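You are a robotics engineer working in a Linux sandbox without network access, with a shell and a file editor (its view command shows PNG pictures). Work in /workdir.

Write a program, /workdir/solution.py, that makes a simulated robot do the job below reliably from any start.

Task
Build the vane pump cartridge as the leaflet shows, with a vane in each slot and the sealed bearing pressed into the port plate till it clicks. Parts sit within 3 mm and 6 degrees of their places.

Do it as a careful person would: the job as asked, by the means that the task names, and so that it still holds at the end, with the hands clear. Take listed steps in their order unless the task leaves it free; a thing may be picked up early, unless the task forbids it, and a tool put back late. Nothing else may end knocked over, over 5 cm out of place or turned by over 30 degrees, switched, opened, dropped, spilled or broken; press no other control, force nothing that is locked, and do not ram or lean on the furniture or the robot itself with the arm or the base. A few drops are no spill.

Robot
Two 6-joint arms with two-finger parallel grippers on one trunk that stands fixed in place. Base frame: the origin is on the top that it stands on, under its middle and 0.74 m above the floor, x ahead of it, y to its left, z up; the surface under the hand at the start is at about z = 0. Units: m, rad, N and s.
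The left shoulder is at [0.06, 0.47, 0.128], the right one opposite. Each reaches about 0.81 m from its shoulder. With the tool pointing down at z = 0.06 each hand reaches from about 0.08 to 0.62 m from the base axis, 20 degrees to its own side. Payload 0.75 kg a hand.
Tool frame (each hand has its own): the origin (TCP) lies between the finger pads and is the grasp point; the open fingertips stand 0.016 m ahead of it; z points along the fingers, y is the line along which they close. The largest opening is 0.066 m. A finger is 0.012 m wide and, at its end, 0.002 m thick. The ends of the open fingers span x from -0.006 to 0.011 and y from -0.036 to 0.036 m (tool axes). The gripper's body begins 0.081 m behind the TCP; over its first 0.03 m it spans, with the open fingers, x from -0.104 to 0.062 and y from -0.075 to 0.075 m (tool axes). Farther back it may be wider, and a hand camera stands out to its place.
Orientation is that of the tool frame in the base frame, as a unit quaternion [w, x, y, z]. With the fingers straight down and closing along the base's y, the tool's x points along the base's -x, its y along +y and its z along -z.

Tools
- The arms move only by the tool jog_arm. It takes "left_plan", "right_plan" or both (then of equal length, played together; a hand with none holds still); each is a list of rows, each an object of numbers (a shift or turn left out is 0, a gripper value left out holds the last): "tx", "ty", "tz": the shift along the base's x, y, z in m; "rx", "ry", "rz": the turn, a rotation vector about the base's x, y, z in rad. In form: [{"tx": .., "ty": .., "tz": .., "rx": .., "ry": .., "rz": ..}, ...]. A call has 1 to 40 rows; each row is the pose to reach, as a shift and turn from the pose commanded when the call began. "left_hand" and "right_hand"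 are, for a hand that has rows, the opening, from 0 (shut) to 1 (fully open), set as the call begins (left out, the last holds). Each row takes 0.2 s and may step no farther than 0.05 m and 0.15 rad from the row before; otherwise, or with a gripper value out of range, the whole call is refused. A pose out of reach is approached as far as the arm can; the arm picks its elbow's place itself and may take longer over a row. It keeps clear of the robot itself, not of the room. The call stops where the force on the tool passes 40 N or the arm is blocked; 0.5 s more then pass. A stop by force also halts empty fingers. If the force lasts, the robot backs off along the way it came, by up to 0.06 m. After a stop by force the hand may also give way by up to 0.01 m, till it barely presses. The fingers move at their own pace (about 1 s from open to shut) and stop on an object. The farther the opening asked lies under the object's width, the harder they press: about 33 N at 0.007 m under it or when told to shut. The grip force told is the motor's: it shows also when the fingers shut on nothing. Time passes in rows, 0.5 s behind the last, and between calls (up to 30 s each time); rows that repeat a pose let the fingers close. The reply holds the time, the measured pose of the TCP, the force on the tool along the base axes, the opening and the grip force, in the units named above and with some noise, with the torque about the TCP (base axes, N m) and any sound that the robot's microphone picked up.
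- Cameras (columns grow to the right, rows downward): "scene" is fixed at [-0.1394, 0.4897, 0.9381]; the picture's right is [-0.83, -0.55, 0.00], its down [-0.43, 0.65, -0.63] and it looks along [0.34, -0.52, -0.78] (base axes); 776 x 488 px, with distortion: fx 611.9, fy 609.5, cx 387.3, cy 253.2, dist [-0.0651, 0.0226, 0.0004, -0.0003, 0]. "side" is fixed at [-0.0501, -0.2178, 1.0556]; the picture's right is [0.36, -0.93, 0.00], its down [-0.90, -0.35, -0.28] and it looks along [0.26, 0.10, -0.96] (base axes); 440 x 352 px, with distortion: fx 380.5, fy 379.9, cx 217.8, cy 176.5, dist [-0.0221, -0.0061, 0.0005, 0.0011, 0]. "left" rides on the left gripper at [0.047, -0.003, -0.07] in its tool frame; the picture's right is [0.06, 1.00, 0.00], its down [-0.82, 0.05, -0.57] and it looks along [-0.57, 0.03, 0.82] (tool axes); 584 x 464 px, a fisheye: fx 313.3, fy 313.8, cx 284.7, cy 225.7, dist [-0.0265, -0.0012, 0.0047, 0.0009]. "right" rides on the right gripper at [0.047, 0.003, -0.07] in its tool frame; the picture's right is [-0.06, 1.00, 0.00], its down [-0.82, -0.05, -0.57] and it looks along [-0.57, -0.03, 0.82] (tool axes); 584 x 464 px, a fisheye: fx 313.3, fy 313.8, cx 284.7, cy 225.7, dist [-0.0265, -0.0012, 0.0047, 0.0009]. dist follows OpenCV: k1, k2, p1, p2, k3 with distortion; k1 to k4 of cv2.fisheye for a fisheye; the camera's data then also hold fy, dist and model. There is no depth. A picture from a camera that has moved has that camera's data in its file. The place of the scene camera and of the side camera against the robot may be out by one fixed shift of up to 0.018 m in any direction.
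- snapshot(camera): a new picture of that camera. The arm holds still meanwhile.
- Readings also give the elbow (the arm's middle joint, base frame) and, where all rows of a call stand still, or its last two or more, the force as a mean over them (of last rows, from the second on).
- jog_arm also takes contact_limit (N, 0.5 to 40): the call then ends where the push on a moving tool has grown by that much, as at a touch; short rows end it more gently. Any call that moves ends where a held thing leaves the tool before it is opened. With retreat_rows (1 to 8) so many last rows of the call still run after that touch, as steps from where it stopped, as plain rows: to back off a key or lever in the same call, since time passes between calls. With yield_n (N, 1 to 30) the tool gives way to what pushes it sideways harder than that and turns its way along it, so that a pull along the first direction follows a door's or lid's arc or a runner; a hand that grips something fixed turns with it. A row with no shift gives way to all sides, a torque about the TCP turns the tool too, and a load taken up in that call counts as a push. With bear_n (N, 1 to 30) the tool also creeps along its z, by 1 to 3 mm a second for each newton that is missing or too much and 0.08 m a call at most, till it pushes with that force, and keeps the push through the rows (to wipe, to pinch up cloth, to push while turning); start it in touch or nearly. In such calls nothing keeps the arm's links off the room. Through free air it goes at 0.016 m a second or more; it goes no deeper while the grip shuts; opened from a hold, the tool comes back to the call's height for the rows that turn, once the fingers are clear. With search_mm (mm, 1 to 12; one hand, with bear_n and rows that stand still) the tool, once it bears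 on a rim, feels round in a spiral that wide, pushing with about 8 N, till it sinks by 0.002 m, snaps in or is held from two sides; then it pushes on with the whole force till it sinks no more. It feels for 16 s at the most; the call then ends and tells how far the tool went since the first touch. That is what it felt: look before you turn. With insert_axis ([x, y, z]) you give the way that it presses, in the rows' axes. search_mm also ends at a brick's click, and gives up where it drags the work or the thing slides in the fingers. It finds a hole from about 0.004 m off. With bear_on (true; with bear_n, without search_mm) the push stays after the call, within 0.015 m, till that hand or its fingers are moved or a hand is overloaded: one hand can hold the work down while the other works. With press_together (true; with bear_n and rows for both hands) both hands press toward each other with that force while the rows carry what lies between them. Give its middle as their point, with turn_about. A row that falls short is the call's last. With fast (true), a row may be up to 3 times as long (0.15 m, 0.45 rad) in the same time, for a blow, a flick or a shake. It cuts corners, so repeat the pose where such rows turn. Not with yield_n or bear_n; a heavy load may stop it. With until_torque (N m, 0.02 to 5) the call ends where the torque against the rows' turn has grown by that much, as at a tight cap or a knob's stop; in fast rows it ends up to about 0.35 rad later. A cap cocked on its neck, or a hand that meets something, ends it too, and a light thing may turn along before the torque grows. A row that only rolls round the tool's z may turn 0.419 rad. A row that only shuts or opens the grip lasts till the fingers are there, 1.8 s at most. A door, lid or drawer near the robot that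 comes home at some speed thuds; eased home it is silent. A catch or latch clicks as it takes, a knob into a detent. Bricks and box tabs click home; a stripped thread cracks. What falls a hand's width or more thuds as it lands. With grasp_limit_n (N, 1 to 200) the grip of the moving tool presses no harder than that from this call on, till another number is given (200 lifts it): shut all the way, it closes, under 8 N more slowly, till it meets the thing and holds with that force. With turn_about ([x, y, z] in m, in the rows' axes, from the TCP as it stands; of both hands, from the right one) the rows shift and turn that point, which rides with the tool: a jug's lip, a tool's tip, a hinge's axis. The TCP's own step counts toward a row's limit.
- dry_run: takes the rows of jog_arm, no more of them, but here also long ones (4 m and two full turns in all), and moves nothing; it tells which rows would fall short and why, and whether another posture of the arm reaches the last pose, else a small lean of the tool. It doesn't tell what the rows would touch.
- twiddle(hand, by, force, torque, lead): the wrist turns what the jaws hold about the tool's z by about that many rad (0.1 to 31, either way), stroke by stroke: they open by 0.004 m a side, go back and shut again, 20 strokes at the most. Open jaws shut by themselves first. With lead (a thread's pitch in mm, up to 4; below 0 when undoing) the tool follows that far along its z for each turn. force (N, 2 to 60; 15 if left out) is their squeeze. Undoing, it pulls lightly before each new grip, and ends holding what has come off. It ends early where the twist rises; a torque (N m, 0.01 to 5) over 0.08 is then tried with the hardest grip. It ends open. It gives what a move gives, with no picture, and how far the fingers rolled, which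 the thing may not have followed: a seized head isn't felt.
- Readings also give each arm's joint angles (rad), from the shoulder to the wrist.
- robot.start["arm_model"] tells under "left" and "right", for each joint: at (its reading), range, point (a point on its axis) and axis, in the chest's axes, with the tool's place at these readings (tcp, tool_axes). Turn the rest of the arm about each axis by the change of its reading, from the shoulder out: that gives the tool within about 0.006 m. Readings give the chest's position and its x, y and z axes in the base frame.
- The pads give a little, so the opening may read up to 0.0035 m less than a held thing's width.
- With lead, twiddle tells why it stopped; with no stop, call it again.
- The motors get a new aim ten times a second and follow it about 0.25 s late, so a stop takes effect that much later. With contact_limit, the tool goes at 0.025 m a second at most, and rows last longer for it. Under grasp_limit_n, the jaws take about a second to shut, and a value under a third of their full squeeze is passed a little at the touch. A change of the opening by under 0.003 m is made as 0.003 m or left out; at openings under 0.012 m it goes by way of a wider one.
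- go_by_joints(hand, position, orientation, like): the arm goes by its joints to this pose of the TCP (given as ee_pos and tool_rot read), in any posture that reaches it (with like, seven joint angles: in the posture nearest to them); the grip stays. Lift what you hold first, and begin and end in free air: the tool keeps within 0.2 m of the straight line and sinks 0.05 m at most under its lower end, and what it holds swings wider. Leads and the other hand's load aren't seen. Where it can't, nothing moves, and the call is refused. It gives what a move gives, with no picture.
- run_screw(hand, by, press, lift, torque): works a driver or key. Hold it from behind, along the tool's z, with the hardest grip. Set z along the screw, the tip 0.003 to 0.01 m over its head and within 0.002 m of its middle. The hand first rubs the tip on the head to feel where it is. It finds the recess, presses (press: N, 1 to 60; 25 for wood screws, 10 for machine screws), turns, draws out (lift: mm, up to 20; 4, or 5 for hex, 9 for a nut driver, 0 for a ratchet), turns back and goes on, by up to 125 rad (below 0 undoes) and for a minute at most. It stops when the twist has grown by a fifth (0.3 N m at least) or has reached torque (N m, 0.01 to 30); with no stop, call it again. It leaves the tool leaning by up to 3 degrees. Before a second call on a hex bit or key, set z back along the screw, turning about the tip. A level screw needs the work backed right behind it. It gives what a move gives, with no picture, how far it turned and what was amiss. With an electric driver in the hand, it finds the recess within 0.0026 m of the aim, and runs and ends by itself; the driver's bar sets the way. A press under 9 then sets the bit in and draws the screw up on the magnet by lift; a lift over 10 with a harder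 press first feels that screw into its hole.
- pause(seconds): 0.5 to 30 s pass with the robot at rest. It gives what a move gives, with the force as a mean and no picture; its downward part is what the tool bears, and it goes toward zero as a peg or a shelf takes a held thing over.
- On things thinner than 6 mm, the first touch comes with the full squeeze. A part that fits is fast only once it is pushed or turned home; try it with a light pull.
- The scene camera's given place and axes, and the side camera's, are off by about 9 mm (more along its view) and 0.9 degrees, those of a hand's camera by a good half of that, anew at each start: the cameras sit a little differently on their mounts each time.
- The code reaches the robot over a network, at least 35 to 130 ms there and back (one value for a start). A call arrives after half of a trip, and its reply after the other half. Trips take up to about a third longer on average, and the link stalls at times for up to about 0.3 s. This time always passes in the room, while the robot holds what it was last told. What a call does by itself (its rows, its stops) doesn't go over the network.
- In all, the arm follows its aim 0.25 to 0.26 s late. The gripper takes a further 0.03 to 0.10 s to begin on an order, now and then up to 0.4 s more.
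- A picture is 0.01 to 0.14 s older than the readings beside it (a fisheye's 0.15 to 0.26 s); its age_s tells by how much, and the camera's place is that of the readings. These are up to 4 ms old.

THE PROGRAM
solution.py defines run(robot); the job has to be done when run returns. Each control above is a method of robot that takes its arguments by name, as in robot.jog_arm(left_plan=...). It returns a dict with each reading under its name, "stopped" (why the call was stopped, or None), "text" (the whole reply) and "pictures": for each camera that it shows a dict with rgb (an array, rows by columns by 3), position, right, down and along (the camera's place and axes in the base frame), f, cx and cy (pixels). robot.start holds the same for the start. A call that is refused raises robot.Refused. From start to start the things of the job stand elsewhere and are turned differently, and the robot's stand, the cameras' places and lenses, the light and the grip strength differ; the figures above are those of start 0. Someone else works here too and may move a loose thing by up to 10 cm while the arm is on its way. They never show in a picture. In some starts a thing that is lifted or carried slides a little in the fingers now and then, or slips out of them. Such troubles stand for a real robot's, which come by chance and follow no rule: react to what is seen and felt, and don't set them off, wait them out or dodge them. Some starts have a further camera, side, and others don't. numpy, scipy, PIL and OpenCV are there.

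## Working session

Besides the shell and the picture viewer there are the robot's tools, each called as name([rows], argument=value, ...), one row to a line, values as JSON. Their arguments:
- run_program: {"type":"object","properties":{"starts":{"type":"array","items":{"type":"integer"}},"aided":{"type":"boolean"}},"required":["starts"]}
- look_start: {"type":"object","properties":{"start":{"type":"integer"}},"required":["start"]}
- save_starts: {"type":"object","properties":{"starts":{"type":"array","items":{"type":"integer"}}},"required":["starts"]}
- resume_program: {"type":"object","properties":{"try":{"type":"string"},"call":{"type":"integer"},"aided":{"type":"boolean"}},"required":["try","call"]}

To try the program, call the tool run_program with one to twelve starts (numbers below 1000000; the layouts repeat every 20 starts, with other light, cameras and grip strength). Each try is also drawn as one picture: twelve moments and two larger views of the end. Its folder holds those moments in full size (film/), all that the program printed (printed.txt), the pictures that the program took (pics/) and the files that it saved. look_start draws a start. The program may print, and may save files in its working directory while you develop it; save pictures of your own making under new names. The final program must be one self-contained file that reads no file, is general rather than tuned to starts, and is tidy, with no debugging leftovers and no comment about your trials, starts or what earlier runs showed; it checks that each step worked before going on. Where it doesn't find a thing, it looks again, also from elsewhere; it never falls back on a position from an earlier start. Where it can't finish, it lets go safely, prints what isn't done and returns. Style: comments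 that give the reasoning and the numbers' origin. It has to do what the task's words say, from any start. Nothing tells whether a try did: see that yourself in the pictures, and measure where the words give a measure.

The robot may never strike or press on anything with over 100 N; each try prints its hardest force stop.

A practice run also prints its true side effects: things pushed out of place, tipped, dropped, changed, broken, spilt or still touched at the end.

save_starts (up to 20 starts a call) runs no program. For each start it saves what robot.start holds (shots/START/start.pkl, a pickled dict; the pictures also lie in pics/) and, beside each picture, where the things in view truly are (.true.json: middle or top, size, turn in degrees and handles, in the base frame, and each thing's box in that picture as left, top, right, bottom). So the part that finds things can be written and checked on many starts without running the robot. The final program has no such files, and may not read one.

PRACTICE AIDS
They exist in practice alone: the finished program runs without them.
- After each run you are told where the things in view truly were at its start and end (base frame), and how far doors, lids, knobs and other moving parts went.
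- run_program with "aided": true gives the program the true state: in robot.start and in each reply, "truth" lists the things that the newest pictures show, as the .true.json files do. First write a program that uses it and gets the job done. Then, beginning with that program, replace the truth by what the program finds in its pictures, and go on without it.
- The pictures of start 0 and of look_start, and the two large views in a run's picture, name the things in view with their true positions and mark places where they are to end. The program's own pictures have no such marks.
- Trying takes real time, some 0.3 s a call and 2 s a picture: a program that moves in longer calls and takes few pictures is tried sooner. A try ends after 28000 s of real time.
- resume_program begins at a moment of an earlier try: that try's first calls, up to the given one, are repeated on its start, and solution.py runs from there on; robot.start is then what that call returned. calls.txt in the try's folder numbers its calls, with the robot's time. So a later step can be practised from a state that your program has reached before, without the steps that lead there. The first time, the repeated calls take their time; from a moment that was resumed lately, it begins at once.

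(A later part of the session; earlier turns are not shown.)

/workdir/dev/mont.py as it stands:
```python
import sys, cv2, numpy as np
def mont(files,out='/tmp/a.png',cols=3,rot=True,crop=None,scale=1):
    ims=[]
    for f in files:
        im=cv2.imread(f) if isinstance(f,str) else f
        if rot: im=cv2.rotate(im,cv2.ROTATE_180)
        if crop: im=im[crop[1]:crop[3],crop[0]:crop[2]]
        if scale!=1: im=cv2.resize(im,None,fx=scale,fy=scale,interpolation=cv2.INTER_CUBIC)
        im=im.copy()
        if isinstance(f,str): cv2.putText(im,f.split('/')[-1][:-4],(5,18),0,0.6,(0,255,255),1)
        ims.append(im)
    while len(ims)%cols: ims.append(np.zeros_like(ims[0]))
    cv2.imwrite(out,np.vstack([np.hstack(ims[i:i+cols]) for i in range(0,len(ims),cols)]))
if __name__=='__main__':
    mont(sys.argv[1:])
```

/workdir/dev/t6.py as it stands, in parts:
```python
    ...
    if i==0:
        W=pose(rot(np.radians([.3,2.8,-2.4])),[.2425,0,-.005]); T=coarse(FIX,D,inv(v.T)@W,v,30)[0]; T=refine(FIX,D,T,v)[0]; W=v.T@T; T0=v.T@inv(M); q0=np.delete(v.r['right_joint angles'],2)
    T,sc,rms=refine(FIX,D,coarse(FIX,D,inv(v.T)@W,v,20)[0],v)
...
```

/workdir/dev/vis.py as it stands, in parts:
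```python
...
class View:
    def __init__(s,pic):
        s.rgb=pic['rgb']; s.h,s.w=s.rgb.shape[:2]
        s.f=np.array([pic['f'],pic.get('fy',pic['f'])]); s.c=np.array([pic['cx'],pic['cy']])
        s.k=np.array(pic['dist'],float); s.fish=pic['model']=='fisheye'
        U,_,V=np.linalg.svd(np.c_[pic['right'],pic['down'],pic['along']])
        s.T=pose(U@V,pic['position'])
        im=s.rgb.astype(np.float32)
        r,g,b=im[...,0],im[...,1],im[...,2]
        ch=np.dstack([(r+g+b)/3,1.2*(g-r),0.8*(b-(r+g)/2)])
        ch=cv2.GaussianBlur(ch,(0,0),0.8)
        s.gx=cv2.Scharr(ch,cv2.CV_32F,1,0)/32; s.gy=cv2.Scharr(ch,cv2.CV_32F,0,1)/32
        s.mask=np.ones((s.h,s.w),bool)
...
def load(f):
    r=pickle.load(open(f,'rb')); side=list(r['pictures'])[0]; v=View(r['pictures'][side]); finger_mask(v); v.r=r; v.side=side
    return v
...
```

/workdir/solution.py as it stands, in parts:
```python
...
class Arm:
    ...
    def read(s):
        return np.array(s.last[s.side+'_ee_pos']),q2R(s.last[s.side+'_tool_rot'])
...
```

```bash
cd /workdir/dev
cat > p1_geom.py <<'EOF'
"""Builds the vane pump cartridge: cam ring, rotor, six vanes, port plate, bearing.

The fits have a few tenths of a millimetre of play, while the arms' readings are off by
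millimetres and degrees.  So everything is measured with the hand cameras, by fitting
edge models of the parts to the pictures, and each part is steered relative to its seat.
"""
import cv2
import numpy as np
from scipy.optimize import least_squares
from scipy.spatial.transform import Rotation

MM = 1e-3
DEG = np.pi / 180
UP = np.array([0.0, 0.0, 1.0])


# --------------------------------------------------------------------------------------
# Rigid motions, as 4 x 4 matrices in metres
# --------------------------------------------------------------------------------------

def pose(turn=None, place=None):
    T = np.eye(4)
    if turn is not None:
        T[:3, :3] = turn
    if place is not None:
        T[:3, 3] = place
    return T


def inverse(T):
    return pose(T[:3, :3].T, -T[:3, :3].T @ T[:3, 3])


def apply(T, points):
    return np.asarray(points) @ T[:3, :3].T + T[:3, 3]


def rot(vector):
    return cv2.Rodrigues(np.array(vector, float))[0]


def rotvec(T):
    return Rotation.from_matrix(T[:3, :3]).as_rotvec()


def shift(x=0.0, y=0.0, z=0.0):
    return pose(None, [x, y, z])


def spin(angle):
    return pose(rot([0, 0, angle]))


def pitch(angle):
    return pose(rot([0, angle, 0]))


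def twist(x):
    """The pose with shift x[:3] and rotation vector x[3:]."""
    return pose(rot(x[3:6]), x[:3])


def untwist(T):
    return np.r_[T[:3, 3], rotvec(T)]


def yaw_of(T):
    return np.arctan2(T[1, 0], T[0, 0])


def tilt_of(T):
    return np.arccos(np.clip(T[2, 2], -1, 1))


def wrap(angle, period=2 * np.pi):
    return (angle + period / 2) % period - period / 2


def norm(v):
    return float(np.linalg.norm(v))


def squared_up(matrix):
    """The rotation nearest to a matrix of rounded figures."""
    u, _, vt = np.linalg.svd(matrix)
    return u @ vt


def blend(A, B, t):
    """The pose a fraction t of the way from A to B."""
    return pose(rot(t * rotvec(B @ inverse(A))) @ A[:3, :3], A[:3, 3] + t * (B[:3, 3] - A[:3, 3]))

EOF
cat > p2_vision.py <<'EOF'

# --------------------------------------------------------------------------------------
# Edge models.  Sizes are in mm, as measured from close pictures of the parts from many
# sides.  A part's frame has its origin in the middle of its underside, z up.
# --------------------------------------------------------------------------------------

def arc(radius, z, n, at=(0, 0), span=(0, 360), radius_y=None):
    """n points and their tangents along a level circle or ellipse."""
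    ry = radius if radius_y is None else radius_y
    a = (span[0] + (span[1] - span[0]) * (np.arange(n) + 0.5) / n) * DEG
    tangent = np.c_[-radius * np.sin(a), ry * np.cos(a), np.zeros(n)]
    return np.c_[at[0] + radius * np.cos(a), at[1] + ry * np.sin(a), np.full(n, z),
                 tangent / np.linalg.norm(tangent, axis=1)[:, None]]


def line(a, b, n):
    a, b = np.array(a, float), np.array(b, float)
    t = (np.arange(n)[:, None] + 0.5) / n
    return np.c_[a + t * (b - a), np.tile((b - a) / norm(b - a), (n, 1))]


def rectangle(a, b, z, na, nb, corner=0.0):
    return np.vstack([line((corner - a, s * b, z), (a - corner, s * b, z), na) for s in (1, -1)]
                     + [line((s * a, corner - b, z), (s * a, b - corner, z), nb) for s in (1, -1)])


def repeated(edges, times):
    """The edges, repeated evenly round the z axis."""
    turns = [rot([0, 0, 2 * np.pi * k / times]) for k in range(times)]
    return np.vstack([np.c_[edges[:, :3] @ R.T, edges[:, 3:] @ R.T] for R in turns])


def ports(z):
    """The two kidney-shaped oil ports that both brass plates have."""
    ends = [line((22.3 * np.cos(a), 22.3 * np.sin(a), z), (28.9 * np.cos(a), 28.9 * np.sin(a), z), 3)
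            for a in (-65.8 * DEG, -34.1 * DEG)]
    return repeated(np.vstack([arc(r, z, 6, span=(-65.8, -34.1)) for r in (22.3, 28.9)] + ends), 2)


def in_cylinder(P, radius, z0, z1, x=0.0):
    return ((P[..., 0] - x) ** 2 + P[..., 1] ** 2 < radius ** 2) & (P[..., 2] > z0) & (P[..., 2] < z1)


def in_box(P, a, b, z0, z1):
    return (abs(P[..., 0]) < a) & (abs(P[..., 1]) < b) & (P[..., 2] > z0) & (P[..., 2] < z1)


class Model:
    """What can be seen of a thing.

    top: level edges seen from anywhere above, for searching.  more: further edges.
    posts: upright cylinders (radius, z0, z1, x, points), whose outline depends on the view.
    solid: tells which points are inside; a little undersize, so that no edge hides itself.
    period: the turn about z after which the thing looks the same (0: any).
    """

    def __init__(self, top, more=(), posts=(), solid=None, period=0.0):
        self.top = np.vstack(top)
        self.edges = np.vstack([self.top, *more])
        self.posts, self.solid, self.period = posts, solid, period
        self.middle = (self.edges[:, :3].min(0) + self.edges[:, :3].max(0)) / 2 * MM

    def outline(self, eye):
        parts = [self.edges]
        for radius, z0, z1, x, n in self.posts:
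            towards = np.arctan2(eye[1], eye[0] - x)
            aside = np.arccos(radius / max(np.hypot(eye[1], eye[0] - x), radius))
            for a in (towards - aside, towards + aside):
                foot = (x + radius * np.cos(a), radius * np.sin(a))
                parts.append(line((*foot, z0), (*foot, z1), n))
        return np.vstack(parts)


DECK = 45.7          # the face of the fixture's brass plate, over the bench
PIN_X, PIN_TOP = 35.6, 83.0
RING_H = 24.0
STUB, ROTOR_FACE, SHAFT_TOP = 12.0, 36.0, 72.0
PLATE_H, BOSS_TOP, SEAT_FLOOR = 6.0, 19.0, 14.0
BEARING_H = 10.0
VANE_L, VANE_T, VANE_H = 14.0, 4.7, 24.0
SLOT_R = 20.3        # the middle of a vane that stands at the inner end of its slot
RACK_FLOOR, RACK_PITCH = 4.0, 32.0


def fixture_solid(P):
    return (in_cylinder(P, 41.6, 0, DECK - 0.3) | in_cylinder(P, 43.6, 0, 35) | in_cylinder(P, 50.1, 0, 22.4)
            | in_box(P, 69.3, 69.3, 0, 10.4) | in_cylinder(abs(P), 2.7, 0, PIN_TOP - 2, PIN_X)
            | in_cylinder(abs(P) - [58.7, 58.7, 0], 6, 0, 17))


def ring_solid(P):
    return in_cylinder(P, 41.5, 0.3, RING_H - 0.4) & ((P[..., 0] / 29.4) ** 2 + (P[..., 1] / 33.2) ** 2 > 1)


def rotor_solid(P):
    return in_cylinder(P, 26.3, STUB + 0.3, ROTOR_FACE - 0.3) | in_cylinder(P, 5.6, 0.5, SHAFT_TOP - 1)


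def plate_solid(P):
    return (in_cylinder(P, 41.6, 0.3, PLATE_H - 0.3)
            | in_cylinder(P, 17.3, 1, BOSS_TOP - 0.4) & ~in_cylinder(P, 15.4, SEAT_FLOOR - 0.4, BOSS_TOP + 1))


FIXTURE = Model(
    top=[arc(42, DECK, 110), arc(6.95, DECK, 16), ports(DECK), rectangle(69.7, 69.7, 10.8, 36, 36),
         repeated(arc(8.44, 11, 12, at=(58.75, 58.75)), 4)],
    more=[arc(50.5, 22.7, 70)], posts=[(3, DECK + 1, PIN_TOP - 3, s * PIN_X, 14) for s in (1, -1)],
    solid=fixture_solid, period=np.pi)
RING = Model(
    top=[arc(42, RING_H, 110), arc(29.05, RING_H, 90, radius_y=32.8), repeated(arc(3.55, RING_H, 14, at=(PIN_X, 0)), 2)],
    posts=[(42, 2, RING_H - 2, 0, 8)], solid=ring_solid, period=np.pi)
ROTOR = Model(
    top=[repeated(np.vstack([arc(27, ROTOR_FACE, 10, span=(8, 52)), line((12.5, -2, ROTOR_FACE), (12.5, 2, ROTOR_FACE), 2)]
                            + [line((13.5, y, ROTOR_FACE), (25.8, y, ROTOR_FACE), 7) for y in (3.05, -3.05)]), 6)],
    more=[repeated(np.vstack([arc(27, STUB + 1, 6, span=(8, 52))]
                             + [line((26.8, y, STUB + 2), (26.8, y, ROTOR_FACE - 1), 6) for y in (2.65, -2.65)]), 6)],
    posts=[(27, STUB + 2, ROTOR_FACE - 1, 0, 8), (5.9, ROTOR_FACE + 1, SHAFT_TOP - 2, 0, 18)],
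    solid=rotor_solid, period=np.pi / 3)
PLATE = Model(
    top=[arc(42, PLATE_H, 110), repeated(arc(3.35, PLATE_H, 14, at=(PIN_X - 0.3, 0)), 2), ports(PLATE_H),
         arc(18, BOSS_TOP - 0.7, 44), arc(15.2, BOSS_TOP, 30), arc(6.6, SEAT_FLOOR - 0.3, 16)],
    more=[arc(42, 0.7, 70)], solid=plate_solid, period=np.pi)
BEARING = Model(
    top=[arc(14, BEARING_H - 1, 36), arc(11.9, BEARING_H, 44), arc(8.5, BEARING_H, 36), arc(6.15, BEARING_H, 24)],
    more=[arc(14, 0.3, 30)], posts=[(14, 1, BEARING_H - 1, 0, 5)],
    solid=lambda P: in_cylinder(P, 13.6, 0.3, BEARING_H - 1.1) | in_cylinder(P, 12, 0.3, BEARING_H - 0.3))
RACK = Model(
    top=[rectangle(99.7, 19.9, 12, 80, 16)], more=[rectangle(99.7, 19.9, 0, 40, 8)],
    solid=lambda P: in_box(P, 99.3, 19.5, 0.3, 11.7), period=np.pi)


def finger_model(width):
    """The outlines of the two fingers in the tool's frame, at that opening (mm)."""
    edges = []
    for s in (1, -1):
        h = width / 2
        edges += [line((-2.88, s * (h + 0.15), 14), (-24.27, s * (h + 6.12), -45), 40),
                  line((8.06, s * (h + 3.18), 14), (13.89, s * (h + 15.78), -15), 30),
                  line((-1, s * (h - 0.12), 16), (6, s * (h - 0.12), 16), 8)]
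    return Model(top=edges)


# --------------------------------------------------------------------------------------
# Pictures, and fitting the models to them
# --------------------------------------------------------------------------------------

class View:
    """A picture with its lens and its colour gradients.

    T is the camera's pose in the base frame; free marks the pixels that no finger covers.
    """

    def __init__(self, picture):
        self.rgb = picture["rgb"]
        self.h, self.w = self.rgb.shape[:2]
        self.f = np.array([picture["f"], picture.get("fy", picture["f"])])
        self.c = np.array([picture["cx"], picture["cy"]])
        self.k = np.r_[picture.get("dist", ()), np.zeros(5)]
        self.fisheye = picture.get("model") == "fisheye"
        self.T = pose(squared_up(np.c_[picture["right"], picture["down"], picture["along"]]), picture["position"])
        self.free = np.ones((self.h, self.w), bool)
        # Steel and bench are about equally bright, so two colour differences join the brightness.
        r, g, b = np.moveaxis(self.rgb.astype(np.float32), 2, 0)
        self.channels = cv2.GaussianBlur(np.dstack([(r + g + b) / 3, 1.2 * (g - r), 0.8 * (b - (r + g) / 2)]), (0, 0), 0.8)
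        self.gx, self.gy = gradients(self.channels)
        self._field = None

    def project(self, P):
        """Pixels of points given in the camera's frame."""
        k = self.k
        if self.fisheye:
            r = np.hypot(P[..., 0], P[..., 1]) + 1e-12
            t = np.arctan2(r, P[..., 2])
            bent = t * (1 + t ** 2 * (k[0] + t ** 2 * (k[1] + t ** 2 * (k[2] + t ** 2 * k[3]))))
            return P[..., :2] * (bent / r)[..., None] * self.f + self.c
        xy = P[..., :2] / np.maximum(P[..., 2:], 1e-3)
        r2 = np.minimum((xy ** 2).sum(-1, keepdims=True), 2.0)
        return xy * (1 + r2 * (k[0] + r2 * k[1])) * self.f + self.c

    def ray(self, uv):
        """The direction of a pixel; the lens's few per cent of distortion do not matter here."""
        xy = (np.asarray(uv) - self.c) / self.f
        d = norm(xy) + 1e-12
        t = d if self.fisheye else np.arctan(d)
        return np.r_[xy / d * np.sin(t), np.cos(t)]

    def sees(self, uv):
        i = np.round(uv).astype(int)
        inside = (i[..., 0] > 4) & (i[..., 0] < self.w - 5) & (i[..., 1] > 4) & (i[..., 1] < self.h - 5)
        return inside & self.free[i[..., 1].clip(0, self.h - 1), i[..., 0].clip(0, self.w - 1)]

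    def colours(self, T, points):
        """The colours at those of a thing's points (mm) that are in view."""
        uv = self.project(apply(inverse(self.T) @ T, np.asarray(points)[:, :3] * MM))
        i = np.round(uv[self.sees(uv)]).astype(int)
        return self.rgb[i[:, 1], i[:, 0]].astype(float)

    def field(self):
        if self._field is None:
            self._field = cv2.GaussianBlur(edge_field(self.gx, self.gy, self.free), (0, 0), 1.5)
        return self._field

    def nearest_edges(self, uv, normal, reach):
        """Along each normal, the best edge within reach (px): its offset and a weight up to 1."""
        steps = np.arange(-reach - 1, reach + 1.01, 0.5)
        at = (uv[:, None] + steps[None, :, None] * normal[:, None]).astype(np.float32)
        gx, gy = (cv2.remap(g, at[..., 0], at[..., 1], cv2.INTER_CUBIC) for g in (self.gx, self.gy))
        nx, ny = normal[:, 0, None, None], normal[:, 1, None, None]
        across = np.linalg.norm(gx * nx + gy * ny, axis=2)
        strength = np.maximum(across - np.linalg.norm(gy * nx - gx * ny, axis=2), 0)
        strength[:, 1:-1] *= (across[:, 1:-1] >= across[:, :-2]) & (across[:, 1:-1] > across[:, 2:])
        strength[:, [0, -1]] = 0
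        # Grain gives gradients of 1 to 2 grey levels a pixel, a part's edge 4 and more.
        j = (strength / (strength + 4) * np.exp(-(steps / reach) ** 2)).argmax(1).clip(1, len(steps) - 2)
        i = np.arange(len(uv))
        before, peak, after = across[i, j - 1], across[i, j], across[i, j + 1]
        between = np.clip(0.5 * (before - after) / np.minimum(before - 2 * peak + after, -1e-6), -1, 1)
        return steps[j] + 0.5 * between, strength[i, j] ** 2 / (strength[i, j] ** 2 + 9)


def gradients(image):
    return cv2.Scharr(image, cv2.CV_32F, 1, 0) / 32, cv2.Scharr(image, cv2.CV_32F, 0, 1) / 32


def edge_field(gx, gy, valid):
    """Cosine and sine of twice the edge's direction, fading out for faint edges."""
    xx, yy, xy = (gx * gx).sum(2), (gy * gy).sum(2), (gx * gy).sum(2)
    return np.dstack([xx - yy, 2 * xy]) * (valid / (xx + yy + 12)).astype(np.float32)[..., None]


def visible_edges(view, model, T, others=()):
    """The model's edge points (m) that the view shows, with their pixels and normals there.

    others: (model, pose) of further things that may stand in the way.
    """
    seen = inverse(view.T) @ T
    eye = inverse(seen)[:3, 3] / MM
    edges = model.outline(eye)
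    uv = view.project(apply(seen, edges[:, :3] * MM))
    keep = view.sees(uv)
    edges, uv = edges[keep], uv[keep]
    sight = eye - edges[:, :3]
    sight /= np.linalg.norm(sight, axis=1)[:, None]
    trail = edges[:, None, :3] + sight[:, None] * np.arange(1.5, 90, 2.0)[None, :, None]
    keep = np.ones(len(edges), bool)
    for other, where in [(model, T), *others]:
        if other.solid:
            keep &= ~other.solid(apply(inverse(where) @ T, trail * MM) / MM).any(1)
    edges, uv = edges[keep], uv[keep]
    along = view.project(apply(seen, (edges[:, :3] + 0.1 * edges[:, 3:]) * MM)) - uv
    along /= np.linalg.norm(along, axis=1)[:, None] + 1e-12
    return edges[:, :3] * MM, uv, np.c_[along[:, 1], -along[:, 0]]


class Fit:
    """A measured pose T.  score: the share of the visible edge points that lie on an edge
    of the picture; count: their number; information: the inverse covariance of the pose."""

    def __init__(self, T, score=0.0, count=0, information=None):
        self.T, self.score, self.count, self.information = T, score, count, information


def fit(view, model, T, spread, others=(), reach=6, prior=None):
    """Moves the model from T till its edges lie on the picture's.

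    spread: how far (3 shifts in mm, 3 turns in degrees; the model's axes) it may lie from
    prior, or else from T.  The search narrows from reach pixels to 1.5.
    """
    prior = T if prior is None else prior
    pull = np.diag(1 / (np.asarray(spread) * np.repeat([MM, DEG], 3)) ** 2)
    to_camera = inverse(view.T)
    for r in [r for r in (14, 10, 8, 6, 4, 3, 2) if r <= reach] + [1.5, 1.5]:
        P, uv, normal = visible_edges(view, model, T, others)
        if len(P) < 12:
            return Fit(T)
        offset, weight = view.nearest_edges(uv, normal, r)
        target = (uv * normal).sum(1) + offset
        for _ in range(3):
            nudged = np.array([apply(to_camera @ T @ N, P) for N in NUDGES])
            errors = (view.project(nudged) * normal).sum(2) - target
            error, slope = errors[0], (errors[1:] - errors[0]).T / 1e-5
            w = weight / (1 + (error / (0.35 * r)) ** 2)
            # Neighbouring points err alike, so each counts as good to a pixel only, or worse
            # while the search is still wide.
            information = slope.T @ (slope * w[:, None]) / (r / 1.5)
            drift = untwist(inverse(prior) @ T)
            T = T @ twist(-np.linalg.solve(information + pull, slope.T @ (w * error) / (r / 1.5) + pull @ drift))
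    return Fit(T, float((weight * (abs(error) < 1.2)).mean()), len(P), information)


NUDGES = [np.eye(4)] + [twist(1e-5 * e) for e in np.eye(6)]


def slide(view, model, T, reach, others=()):
    """Slides the model's outline over the picture by up to reach pixels, to where it fits best."""
    _, uv, normal = visible_edges(view, model, T, others)
    if len(uv) < 12:
        return Fit(T)
    low = np.floor(uv.min(0)).astype(int)
    cell = np.round(uv).astype(int) - low
    stencil = np.zeros((cell[:, 1].max() + 1, cell[:, 0].max() + 1, 2), np.float32)
    np.add.at(stencil, (cell[:, 1], cell[:, 0]), np.c_[normal[:, 0] ** 2 - normal[:, 1] ** 2, 2 * normal.prod(1)])
    field = cv2.copyMakeBorder(view.field(), reach, reach, reach, reach, cv2.BORDER_CONSTANT)
    window = field[low[1]:low[1] + stencil.shape[0] + 2 * reach, low[0]:low[0] + stencil.shape[1] + 2 * reach]
    _, best, _, at = cv2.minMaxLoc(cv2.matchTemplate(window, stencil, cv2.TM_CCORR))
    middle = uv.mean(0)
    swing = pose(rot(np.cross(view.ray(middle), view.ray(middle + at - reach))))
    moved = apply(view.T @ swing @ inverse(view.T) @ T, model.middle) - apply(T, model.middle)
    return Fit(pose(None, moved) @ T, best / len(uv), len(uv))


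def fit_best(view, model, guesses, spread, reach, others=(), keep=3):
    """Slides each guess into place, fits the most promising ones and returns the best fit."""
    slid = sorted(((slide(view, model, T, reach, others), T) for T in guesses), key=lambda s: -s[0].score)
    fits = [fit(view, model, s.T, spread, others, prior=T) for s, T in slid[:keep]]
    return max(fits, key=lambda f: f.score)


def turned(T, period, step):
    """T at turns about its z, step degrees apart, over one period."""
    return [T @ spin(a) for a in np.arange(0, max(period, 1e-6) - 1e-9, step * DEG)]


class Plan:
    """A picture redrawn as a plan of the bench at any height, to search for things on."""
    CELL = 1.5 * MM

    def __init__(self, view, low=(-0.1, -0.56), high=(0.62, 0.6)):
        self.view, self.low = view, np.array(low)
        self.x, self.y = np.meshgrid(*(np.arange(a, b, self.CELL, dtype=np.float32) for a, b in zip(low, high)))
        self.levels = {}

    def level(self, z):
        if z not in self.levels:
            view = self.view
            P = apply(inverse(view.T), np.dstack([self.x, self.y, np.full_like(self.x, z * MM)]))
            uv = view.project(P).astype(np.float32)
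            valid = cv2.erode((view.sees(uv) & (P[..., 2] > 0)).astype(np.uint8), np.ones((3, 3), np.uint8))
            image = cv2.GaussianBlur(cv2.remap(view.channels, uv[..., 0], uv[..., 1], cv2.INTER_LINEAR), (0, 0), 0.6)
            self.levels[z] = cv2.GaussianBlur(edge_field(*gradients(image), valid), (0, 0), 0.9)
        return self.levels[z]

    def search(self, model, count, step=None):
        """The count likeliest poses of the model standing upright on the bench.

        With a step (degrees) each turn is tried by itself; else only what all turns share.
        """
        half = int(np.hypot(*abs(model.top[:, :2]).max(0)) * MM / self.CELL) + 2
        heights = np.round(model.top[:, 2] / 4) * 4
        best = np.full(self.x.shape, -1.0, np.float32)
        best_yaw = np.zeros_like(best)
        for yaw in np.arange(0, model.period, step * DEG) if step else [0.0]:
            score = np.zeros_like(best)
            for height in np.unique(heights):
                edges = model.top[heights == height]
                edges = np.c_[edges[:, :3] @ rot(yaw * UP).T, edges[:, 3:] @ rot(yaw * UP).T] if step else repeated(edges, 17)
                cell = np.round(edges[:, :2] * MM / self.CELL).astype(int) + half
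                stencil = np.zeros((2 * half + 1, 2 * half + 1, 2), np.float32)
                np.add.at(stencil, (cell[:, 1], cell[:, 0]),
                          np.c_[edges[:, 4] ** 2 - edges[:, 3] ** 2, -2 * edges[:, 3] * edges[:, 4]])
                field = cv2.copyMakeBorder(self.level(round(edges[:, 2].mean())), *[half] * 4, cv2.BORDER_CONSTANT)
                score += cv2.matchTemplate(field, stencil, cv2.TM_CCORR)
            best_yaw[score > best] = yaw
            best = np.maximum(best, score)
        found = []
        for _ in range(count):
            i, j = np.unravel_index(best.argmax(), best.shape)
            found.append(shift(self.x[i, j], self.y[i, j]) @ spin(best_yaw[i, j]))
            cv2.circle(best, (int(j), int(i)), 16, -1.0, -1)
        return found

EOF
cat > dv.py <<'EOF'
import pickle, json, glob, time, os
for _f in ('p1_geom','p2_vision','p3_arm','p4_job'):
    _p=f'/workdir/dev/{_f}.py'
    if os.path.exists(_p): exec(compile(open(_p).read(),_p,'exec'))
from mont import mont
np.set_printoptions(suppress=True,precision=2,linewidth=170)
def start(i): return pickle.load(open(f'/workdir/shots/{i}/start.pkl','rb'))
def truth(i):
    th={}
    for f in glob.glob(f'/workdir/shots/{i}/pics/*.true.json'):
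        for t in json.load(open(f))['things']: th[(t['name'],tuple(t['centre']))]=t
    return list(th.values())
def overlay(v,items,sc=2,half=None,others=()):
    im=cv2.resize(v.rgb[...,::-1],None,fx=sc,fy=sc,interpolation=cv2.INTER_CUBIC); U=[]
    for k,(m,T) in enumerate(items):
        P,uv,n=visible_edges(v,m,T,[o for o in list(items)+list(others) if o[1] is not T]); U.append(uv)
        for p in uv: cv2.circle(im,tuple(np.round((p+.5)*sc-.5).astype(int)),1,[(0,0,255),(255,0,255),(0,255,255),(255,255,0)][k%4],-1)
    if half:
        uv=U[0] if len(U[0]) else np.array([[292,232]]); c=np.round((uv.min(0)+uv.max(0))/2*sc).astype(int); H=half*sc
        im=cv2.copyMakeBorder(im,H,H,H,H,cv2.BORDER_CONSTANT)[c[1]:c[1]+2*H,c[0]:c[0]+2*H]
    return im
EOF
cat > t8.py <<'EOF'
from dv import *
out={}
for i in range(20):
    s=start(i); o=[]
    for cam in ('side','scene'):
        t=time.time(); v=View(s['pictures'][cam]); pl=Plan(v,(0.1,-0.3),(0.5,0.35))
        fs=[fit_best(v,FIXTURE,[T,T@spin(np.pi/2)],(20,20,20,1,1,5),3) for T in pl.search(FIXTURE,3,5)]
        f=max(fs,key=lambda f:f.score); o.append(f)
        print(i,cam,f.T[:3,3]*1e3,round(wrap(yaw_of(f.T),np.pi)/DEG),round(f.score,2),round(time.time()-t,1),end=' | ')
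    print([t['centre'][:2] for t in truth(i) if t['name']=='rotor block'])
    out[i]=max(o,key=lambda f:f.score).T
pickle.dump(out,open('fixtures.pk','wb'))
EOF
python3 t8.py
```

```text
0 side [232.59  15.42 -17.03] 0 0.82 0.9 | 0 scene [223.09 -20.02  -3.93] 0 0.86 0.9 | [[0.27, 0.285]]
1 side [307.49  56.63  -2.48] 1 0.65 0.9 | 1 scene [293.08  77.87  -0.51] 0 0.78 0.9 | [[0.32, 0.335]]
2 side [283.73  45.75 -11.15] 0 0.79 0.9 | 2 scene [271.    63.    12.36] 0 0.82 0.9 | [[0.271, 0.324]]
3 side [252.55   2.81 -19.82] 0 0.78 0.9 | 3 scene [251.87 -10.16  10.72] 0 0.87 0.9 | [[0.27, 0.285]]
4 side [290.11  46.07 -18.78] 0 0.77 0.9 | 4 scene [259.54  41.68  14.48] 0 0.85 0.8 | [[0.32, 0.335]]
5 side [ 234.05 -113.93  -22.71] 0 0.9 0.9 | 5 scene [ 248.76 -110.02   -4.01] -1 0.86 0.9 | [[0.27, 0.185]]
6 side [293.7   29.38  -5.39] -1 0.79 0.8 | 6 scene [300.92  34.58  -0.97] 0 0.62 0.9 | [[0.32, 0.335]]
7 side [289.48  52.26  -5.79] 0 0.77 0.8 | 7 scene [295.06  43.76 -16.97] -1 0.85 0.8 | [[0.32, 0.335]]
8 side [281.11  62.54  -1.79] 0 0.78 0.8 | 8 scene [265.67  71.59  15.7 ] -1 0.87 0.8 | [[0.32, 0.335]]
9 side [275.68 172.41 -22.88] 0 0.78 0.8 | 9 scene [268.7  140.31 -18.5 ] 0 0.64 0.8 | [[0.32, 0.435]]
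10 side [281.89  58.53 -11.63] 1 0.73 0.8 | 10 scene [273.59  39.68   6.35] 0 0.39 0.8 | [[0.32, 0.335]]
11 side [296.62 -47.25  -7.04] 0 0.78 0.8 | 11 scene [283.86 -64.6   -5.82] -1 0.87 0.8 | [[0.32, 0.235]]
12 side [303.98 156.49 -10.07] 0 0.78 0.8 | 12 scene [288.36 169.26   6.04] 0 0.88 0.8 | [[0.32, 0.435]]
13 side [226.81  55.84  -7.38] 1 0.88 0.8 | 13 scene [227.64  57.25  12.28] 0 0.86 0.8 | [[0.305, 0.255]]
14 side [298.71  61.17 -10.46] 1 0.79 0.8 | 14 scene [295.41  51.17   0.23] 0 0.84 0.8 | [[0.32, 0.335]]
15 side [242.69  95.91 -14.03] 1 0.78 0.8 | 15 scene [236.33  90.06 -13.23] 0 0.69 0.8 | [[0.27, 0.385]]
16 side [291.51 148.73  -9.04] 0 0.76 0.8 | 16 scene [298.63 135.87  -4.53] -1 0.86 0.8 | [[0.32, 0.435]]
17 side [299.47 151.65  -2.73] 0 0.78 0.8 | 17 scene [298.92 154.63  -0.48] 0 0.84 0.8 | [[0.32, 0.435]]
18 side [293.67 149.32 -26.64] 0 0.75 0.8 | 18 scene [282.33 166.82 -19.24] 1 0.88 0.8 | [[0.32, 0.435]]
19 side [303.47 104.09 -10.47] 1 0.74 0.8 | 19 scene [285.78 125.45   2.75] 1 0.84 0.8 | [[0.32, 0.385]]
```

```bash
cd /workdir/dev
cat > p3_arm.py <<'EOF'

# --------------------------------------------------------------------------------------
# The arms
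# --------------------------------------------------------------------------------------

# Link sizes and joint ranges as robot.start["arm_model"] gives them.
UPPER_ARM, ELBOW_OFFSET, FOREARM, HAND = 0.3, 0.05955, 0.3, 0.1998
FULL_REACH = np.hypot(UPPER_ARM, ELBOW_OFFSET) + FOREARM
JOINT_LOW = np.array([-3.054, -1.815, 0.035, -3.054, -1.833, -3.054])
JOINT_HIGH = np.array([3.054, 1.222, 3.107, 3.054, 2.199, 3.054])
MAX_OPENING = 66.0
TIP = np.array([2.6, 0, 16]) * MM                 # the middle of the fingers' ends, in the tool's frame
DOWN = pose(np.diag([-1.0, 1.0, -1.0]))           # fingers down, the camera looking along +x


def turn_y(a):
    c, s = np.cos(a), np.sin(a)
    return np.array([[c, 0, s], [0, 1, 0], [-s, 0, c]])


def turn_z(a):
    c, s = np.cos(a), np.sin(a)
    return np.array([[c, -s, 0], [s, c, 0], [0, 0, 1]])


class Arm:
    """One arm with its gripper and camera.  Poses are true ones, as far as calibrated."""

    def __init__(self, robot, side):
        self.robot, self.side = robot, side
        self.sense = 1 if side == "right" else -1          # the left arm's upright axes are mirrored
        self.shoulder = np.array([0.06, -0.47 * self.sense, 0.128])
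        self.reply = robot.start
        self.aim = self.read_pose()                        # the pose last commanded
        self.errors = np.zeros(16)                         # see joint_errors and camera_at
        self.mount = inverse(self.aim) @ View(robot.start["pictures"][side]).T
        # A joint rests short of its command by its friction band, and off it by a sag that
        # changes with posture and load.  Both are tracked by a Kalman filter a joint (rad).
        self.sag_band = np.c_[np.zeros(6), [5, 8, 6, 2, 2.5, 3]] * 1e-3
        self.doubt = np.array([np.diag([8e-3, 2e-3]) ** 2] * 6)
        self.heading = np.zeros(6)
        self.sounds = []

    # ---- kinematics

    def links(self, q):
        """Joint places, joint axes and the tool's pose at joint angles q."""
        base = turn_z(self.sense * q[0])
        fore = base @ turn_y(q[1] + q[2])
        rolled = fore @ turn_z(self.sense * q[3])
        hand = rolled @ turn_y(q[4])
        elbow = self.shoulder + base @ turn_y(q[1]) @ [ELBOW_OFFSET, 0, UPPER_ARM]
        wrist = elbow + FOREARM * fore[:, 2]
        axes = [self.sense * UP, base[:, 1], base[:, 1], self.sense * fore[:, 2], rolled[:, 1], self.sense * hand[:, 2]]
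        return (np.array([self.shoulder, self.shoulder, elbow, wrist, wrist, wrist]), np.array(axes),
                pose(hand @ turn_z(self.sense * q[5]), wrist + HAND * hand[:, 2]))

    def forward(self, q):
        return self.links(q)[2]

    def stretch(self, T):
        return norm(T[:3, 3] - HAND * T[:3, 2] - self.shoulder)

    def backward(self, T):
        """The joint angles for a tool pose, elbow up; out of reach, those that come nearest."""
        wrist = T[:3, 3] - HAND * T[:3, 2] - self.shoulder
        upper, d = FULL_REACH - FOREARM, min(norm(wrist), FULL_REACH - 1e-5)
        bend = np.arccos((d * d - upper ** 2 - FOREARM ** 2) / (2 * upper * FOREARM))
        kink = np.arctan2(ELBOW_OFFSET, UPPER_ARM)
        lift = (np.arctan2(np.hypot(*wrist[:2]), wrist[2]) - kink
                - np.arctan2(FOREARM * np.sin(bend), upper + FOREARM * np.cos(bend)))
        swing = np.arctan2(wrist[1], wrist[0])
        R = (turn_z(swing) @ turn_y(lift + bend + kink)).T @ T[:3, :3]
        return np.array([self.sense * swing, lift, bend + kink, self.sense * np.arctan2(R[1, 2], R[0, 2]),
                         np.arccos(np.clip(R[2, 2], -1, 1)), self.sense * np.arctan2(R[2, 1], -R[2, 0])])

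    def joint_errors(self, q, errors):
        """True minus read joint angles: an offset each, and four joints' give under the arm's
        weight (guessed at 0.8 kg a link; the fitted factors make up for the guess)."""
        places, axes, tool = self.links(q)
        middles = [(places[1] + places[2]) / 2, (places[2] + places[3]) / 2, (places[3] + tool[:3, 3]) / 2]
        give = np.zeros(6)
        for j, first in ((1, 0), (2, 1), (3, 2), (4, 2)):
            lever = sum(middles[first:]) - (3 - first) * places[j]
            give[j] = errors[5 + j] * 0.8 * 9.81 * (lever[0] * axes[j, 1] - lever[1] * axes[j, 0])
        return errors[:6] + give

    def tool_at(self, q):
        return self.forward(q + self.joint_errors(q, self.errors))

    def camera_at(self, q, errors):
        return self.forward(q + self.joint_errors(q, errors)) @ self.mount @ twist(errors[10:])

    def joints_for(self, T):
        """The readings at which the tool is truly at T."""
        q = self.backward(T)
        return q - self.joint_errors(q - self.joint_errors(q, self.errors), self.errors)

    def reaches(self, T, spare=0.012):
        """Whether T is in reach, with room for corrections and away from a straight wrist."""
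        if self.stretch(T) > FULL_REACH - spare:
            return False
        q = self.joints_for(T)
        return bool(np.all(q > JOINT_LOW + 0.1) and np.all(q < JOINT_HIGH - 0.1) and q[4] > 0.35 and q[2] > 0.4)

    # ---- readings

    def read_pose(self):
        w, x, y, z = self.reply[self.side + "_tool_rot"]
        return pose(Rotation.from_quat([x, y, z, w]).as_matrix(), self.reply[self.side + "_ee_pos"])

    @property
    def q(self):
        return self.backward(self.read_pose())

    @property
    def tool(self):
        return self.tool_at(self.q)

    @property
    def opening(self):
        return self.reply[self.side + "_grip_width"] / MM

    # ---- moving

    def call(self, aims, **options):
        """One jog_arm through the given commanded poses."""
        rows = [dict(zip(("tx", "ty", "tz", "rx", "ry", "rz"),
                         map(float, np.r_[T[:3, 3] - self.aim[:3, 3], rotvec(T @ inverse(self.aim))]))) for T in aims]
        self.reply = self.robot.jog_arm(**{self.side + "_plan": rows}, **options)
        self.aim = aims[-1]
        # After a stop the command is the measured pose; out of reach it is cut short unannounced.
        cut_short = norm(self.read_pose()[:3, 3] - self.aim[:3, 3]) > 0.04
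        if self.reply["stopped"] or cut_short:
            self.aim = self.read_pose()
            self.doubt[:, 0, 0] += 8e-3 ** 2
            return False
        return True

    def follow(self, path, learn=True, hold=1, **options):
        """Goes through the joint readings in path, one a row, each joint's command leading
        by its friction band the way that it moves."""
        start = before = self.q
        aims, run = [], np.zeros(6)
        for q in path:
            step = q - before
            moving = abs(step) > 1.5e-4
            run = np.where(moving & (np.sign(step) != np.sign(run)), 0, run) + step * moving
            before = np.where(moving, q, before)
            self.heading = np.sign(run) * (abs(run) > 4e-4)
            aims.append(self.forward(q + self.sag_band[:, 0] + self.sag_band[:, 1] * self.heading))
        aims = self.within_row_limits(aims) + aims[-1:] * hold
        # A row's turn is counted from the call's start and has to stay under half a turn.
        while aims:
            turns = np.cumsum([norm(rotvec(b @ inverse(a))) for a, b in zip([self.aim] + aims, aims)])
            n = min(40, int((turns < 2.9).sum()))
            if not self.call(aims[:n], **options):
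                return False
            aims = aims[n:]
        if learn:
            self.learn_friction(path[-1] - start, run)
        return True

    def within_row_limits(self, aims):
        rows = [self.aim]
        for T in aims:
            a = rows[-1]
            n = int(max(norm(T[:3, 3] - a[:3, 3]) / 0.048, norm(rotvec(T @ inverse(a))) / 0.145)) + 1
            rows += [blend(a, T, (k + 1) / n) for k in range(n)]
        return rows[1:]

    def learn_friction(self, travel, run):
        lead = wrap(self.backward(self.aim) - self.q)
        for j in range(6):
            self.doubt[j] += np.diag([0.5e-3 + 0.01 * norm(travel[:5]), 0.2e-3]) ** 2
            if self.heading[j]:
                h = np.array([1, self.heading[j]])
                gain = self.doubt[j] @ h / (h @ self.doubt[j] @ h + 0.6e-3 ** 2)
                self.sag_band[j] += gain * (lead[j] - h @ self.sag_band[j])
                self.doubt[j] -= np.outer(gain, h @ self.doubt[j])
        self.sag_band[:, 1] = self.sag_band[:, 1].clip(0.5e-3, 20e-3)

    def line_to(self, a, b, step):
        """Joint readings along a straight line, starting and ending gently.  The last joint
        turns evenly from a's reading to b's, so that it never runs into its stop."""
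        qa, qb = self.joints_for(a), self.joints_for(b)
        lean = np.cross(a[:3, 2], b[:3, 2])
        lean *= np.arctan2(norm(lean), a[:3, 2] @ b[:3, 2]) / (norm(lean) + 1e-12)
        n = int(1.5 * max(norm(b[:3, 3] - a[:3, 3]) / step, abs(qb - qa).max() / min(0.16, 6 * step))) + 1
        path = []
        for t in np.arange(1, n + 1) / n:
            t = t * t * (3 - 2 * t)
            q = self.joints_for(pose(rot(t * lean) @ a[:3, :3], a[:3, 3] + t * (b[:3, 3] - a[:3, 3])))
            path.append(np.r_[q[:5], qa[5] + t * (qb[5] - qa[5])])
        return path

    def move(self, *goals, step=0.035, **options):
        """Goes through the goals in straight lines, at up to step metres a row."""
        poses = [self.tool, *goals]
        return self.follow([q for a, b in zip(poses, poses[1:]) for q in self.line_to(a, b, step)], **options)

    def miss(self, goal, point=TIP):
        """How far a point of the hand is from its goal (m), and the hand's turn from it (rad)."""
        tool = self.tool
        return apply(tool, point) - apply(goal, point), norm(rotvec(inverse(goal) @ tool))

    def settle(self, goal, point=TIP, within=0.4 * MM, tries=6):
        """Creeps up on the goal till the point is that near to it (in height: twice that)."""
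        for _ in range(tries):
            off, turn = self.miss(goal, point)
            if norm(off * [1, 1, 0.5]) < within and turn < 0.6 * DEG:
                return True
            self.move(goal, step=0.012)
        return False

    def grip(self, opening, rows=5, **options):
        """Sets the opening (mm), the arm holding still."""
        self.call([self.aim] * rows, **{self.side + "_hand": float(np.clip(opening / MAX_OPENING, 0, 1))}, **options)

    # ---- looking

    def look(self):
        """A picture from the hand's camera, with the fingers masked."""
        view = View(self.robot.snapshot(camera=self.side)["pictures"][self.side])
        view.q, view.opening = self.q, self.opening
        view.T = self.camera_at(view.q, self.errors)
        view.tool = view.T @ inverse(self.mount)
        view.free = self.unhidden(view)
        return view

    def unhidden(self, view):
        """False on the fingers, and outside the lens's circle."""
        hidden = np.zeros((view.h, view.w), np.uint8)
        for s in (1, -1):
            corners = (np.array(FINGER) + [0, view.opening / 2, 0]) * [1, s, 1] * MM
            for hull in (corners[:8], corners[4:]):
                between = np.concatenate([hull[:, None] * t + hull[None] * (1 - t) for t in (0.2, 0.5, 1)]).reshape(-1, 3)
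                uv = view.project(apply(inverse(self.mount), between))
                cv2.fillConvexPoly(hidden, cv2.convexHull(np.round(uv).astype(np.int32)), 1)
        v, u = np.ogrid[:view.h, :view.w]
        hidden[np.hypot(u - view.c[0], v - view.c[1]) > 312] = 1
        return cv2.dilate(hidden, cv2.getStructuringElement(cv2.MORPH_ELLIPSE, (7, 7))) == 0

    def find_mount(self):
        """Measures where the camera sits from the open fingers' outlines.  The given place is
        off by up to about 12 mm, the given direction by half a degree."""
        view = View(self.robot.snapshot(camera=self.side)["pictures"][self.side])
        view.T = self.mount
        fingers = finger_model(self.opening)
        guesses = [pose(None, d * MM * self.mount[:3, 2]) for d in range(-16, 17, 4)]
        found = fit_best(view, fingers, guesses, (6, 6, 6, 0.3, 0.3, 0.3), 45)
        if found.score > 0.6:
            self.mount = inverse(found.T) @ self.mount
        return found.score > 0.6


# A finger's corners (mm; x, y from its inner face at the tip, z): at the tip, at the foot of
# the knuckle, and at its root.
FINGER = [(-2.4, 0, 16), (7.7, 0, 16), (7.7, 2.2, 16), (-2.4, 2.2, 16),
          (-14, 3, -17), (14.3, 3, -17), (14.3, 16.7, -17), (-14, 16.7, -17),
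          (22, 3, -30), (22, 20, -30), (-34, 8, -70), (15, 4, -70), (15, 30, -70), (-34, 30, -70)]

EOF
cat > t9.py <<'EOF'
from dv import *
class Fake:
    def __init__(s,st): s.start=st
    def snapshot(s,camera): return s.start
ims=[]; X=[]
for i in range(20):
    s=start(i)
    for side in ('left','right'):
        a=Arm(Fake(s),side); m0=a.mount; t=time.time()
        e=abs(a.q-np.delete(s[side+'_joint angles'],2)).max(); e2=norm(untwist(inverse(a.forward(a.q))@a.read_pose()))
        ok=a.find_mount(); X.append(np.r_[e*1e3,e2,ok,untwist(inverse(m0)@a.mount)*np.repeat([1e3,1/DEG],3),time.time()-t])
        if i<1:
            v=a.look(); im=(255*(v.rgb[...,::-1]/255.)**.5).astype(np.uint8); im[~v.free,2]=200; ims.append(im)
X=np.array(X); print(X[:4]); print(X.mean(0),X.std(0),abs(X).max(0))
a=Arm(Fake(start(0)),'right'); a.find_mount()
for k,w in ((1,33.1),(2,16.9),(3,6.1),(4,0)):
    v=View(pickle.load(open(f'../runs/003_start0/fing{k}.pkl','rb'))['pictures']['right']); v.opening=w; v.free=a.unhidden(v)
    im=(255*(v.rgb[...,::-1]/255.)**.5).astype(np.uint8); im[~v.free,2]=200; ims.append(im)
mont(ims)
EOF
python3 t9.py
```

```text
[[  2.17   0.     1.     3.68  -4.39  -6.79  -0.06   0.44  -0.1    0.11]
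 [  1.99   0.     1.     4.18  -3.28 -10.26   0.16  -0.    -0.13   0.1 ]
 [  3.21   0.     1.    -2.34   2.84   5.91  -0.1    0.07  -0.03   0.1 ]
 [  1.49   0.     1.     0.38   3.59 -17.46   0.16  -0.36   0.33   0.1 ]]
[ 1.59  0.    1.   -0.61  0.69 -2.26 -0.01  0.1  -0.02  0.1 ] [0.62 0.   0.   2.73 3.46 5.58 0.24 0.28 0.24 0.  ] [ 3.21  0.    1.    6.   10.82 17.46  0.66  0.6   0.55  0.11]
```

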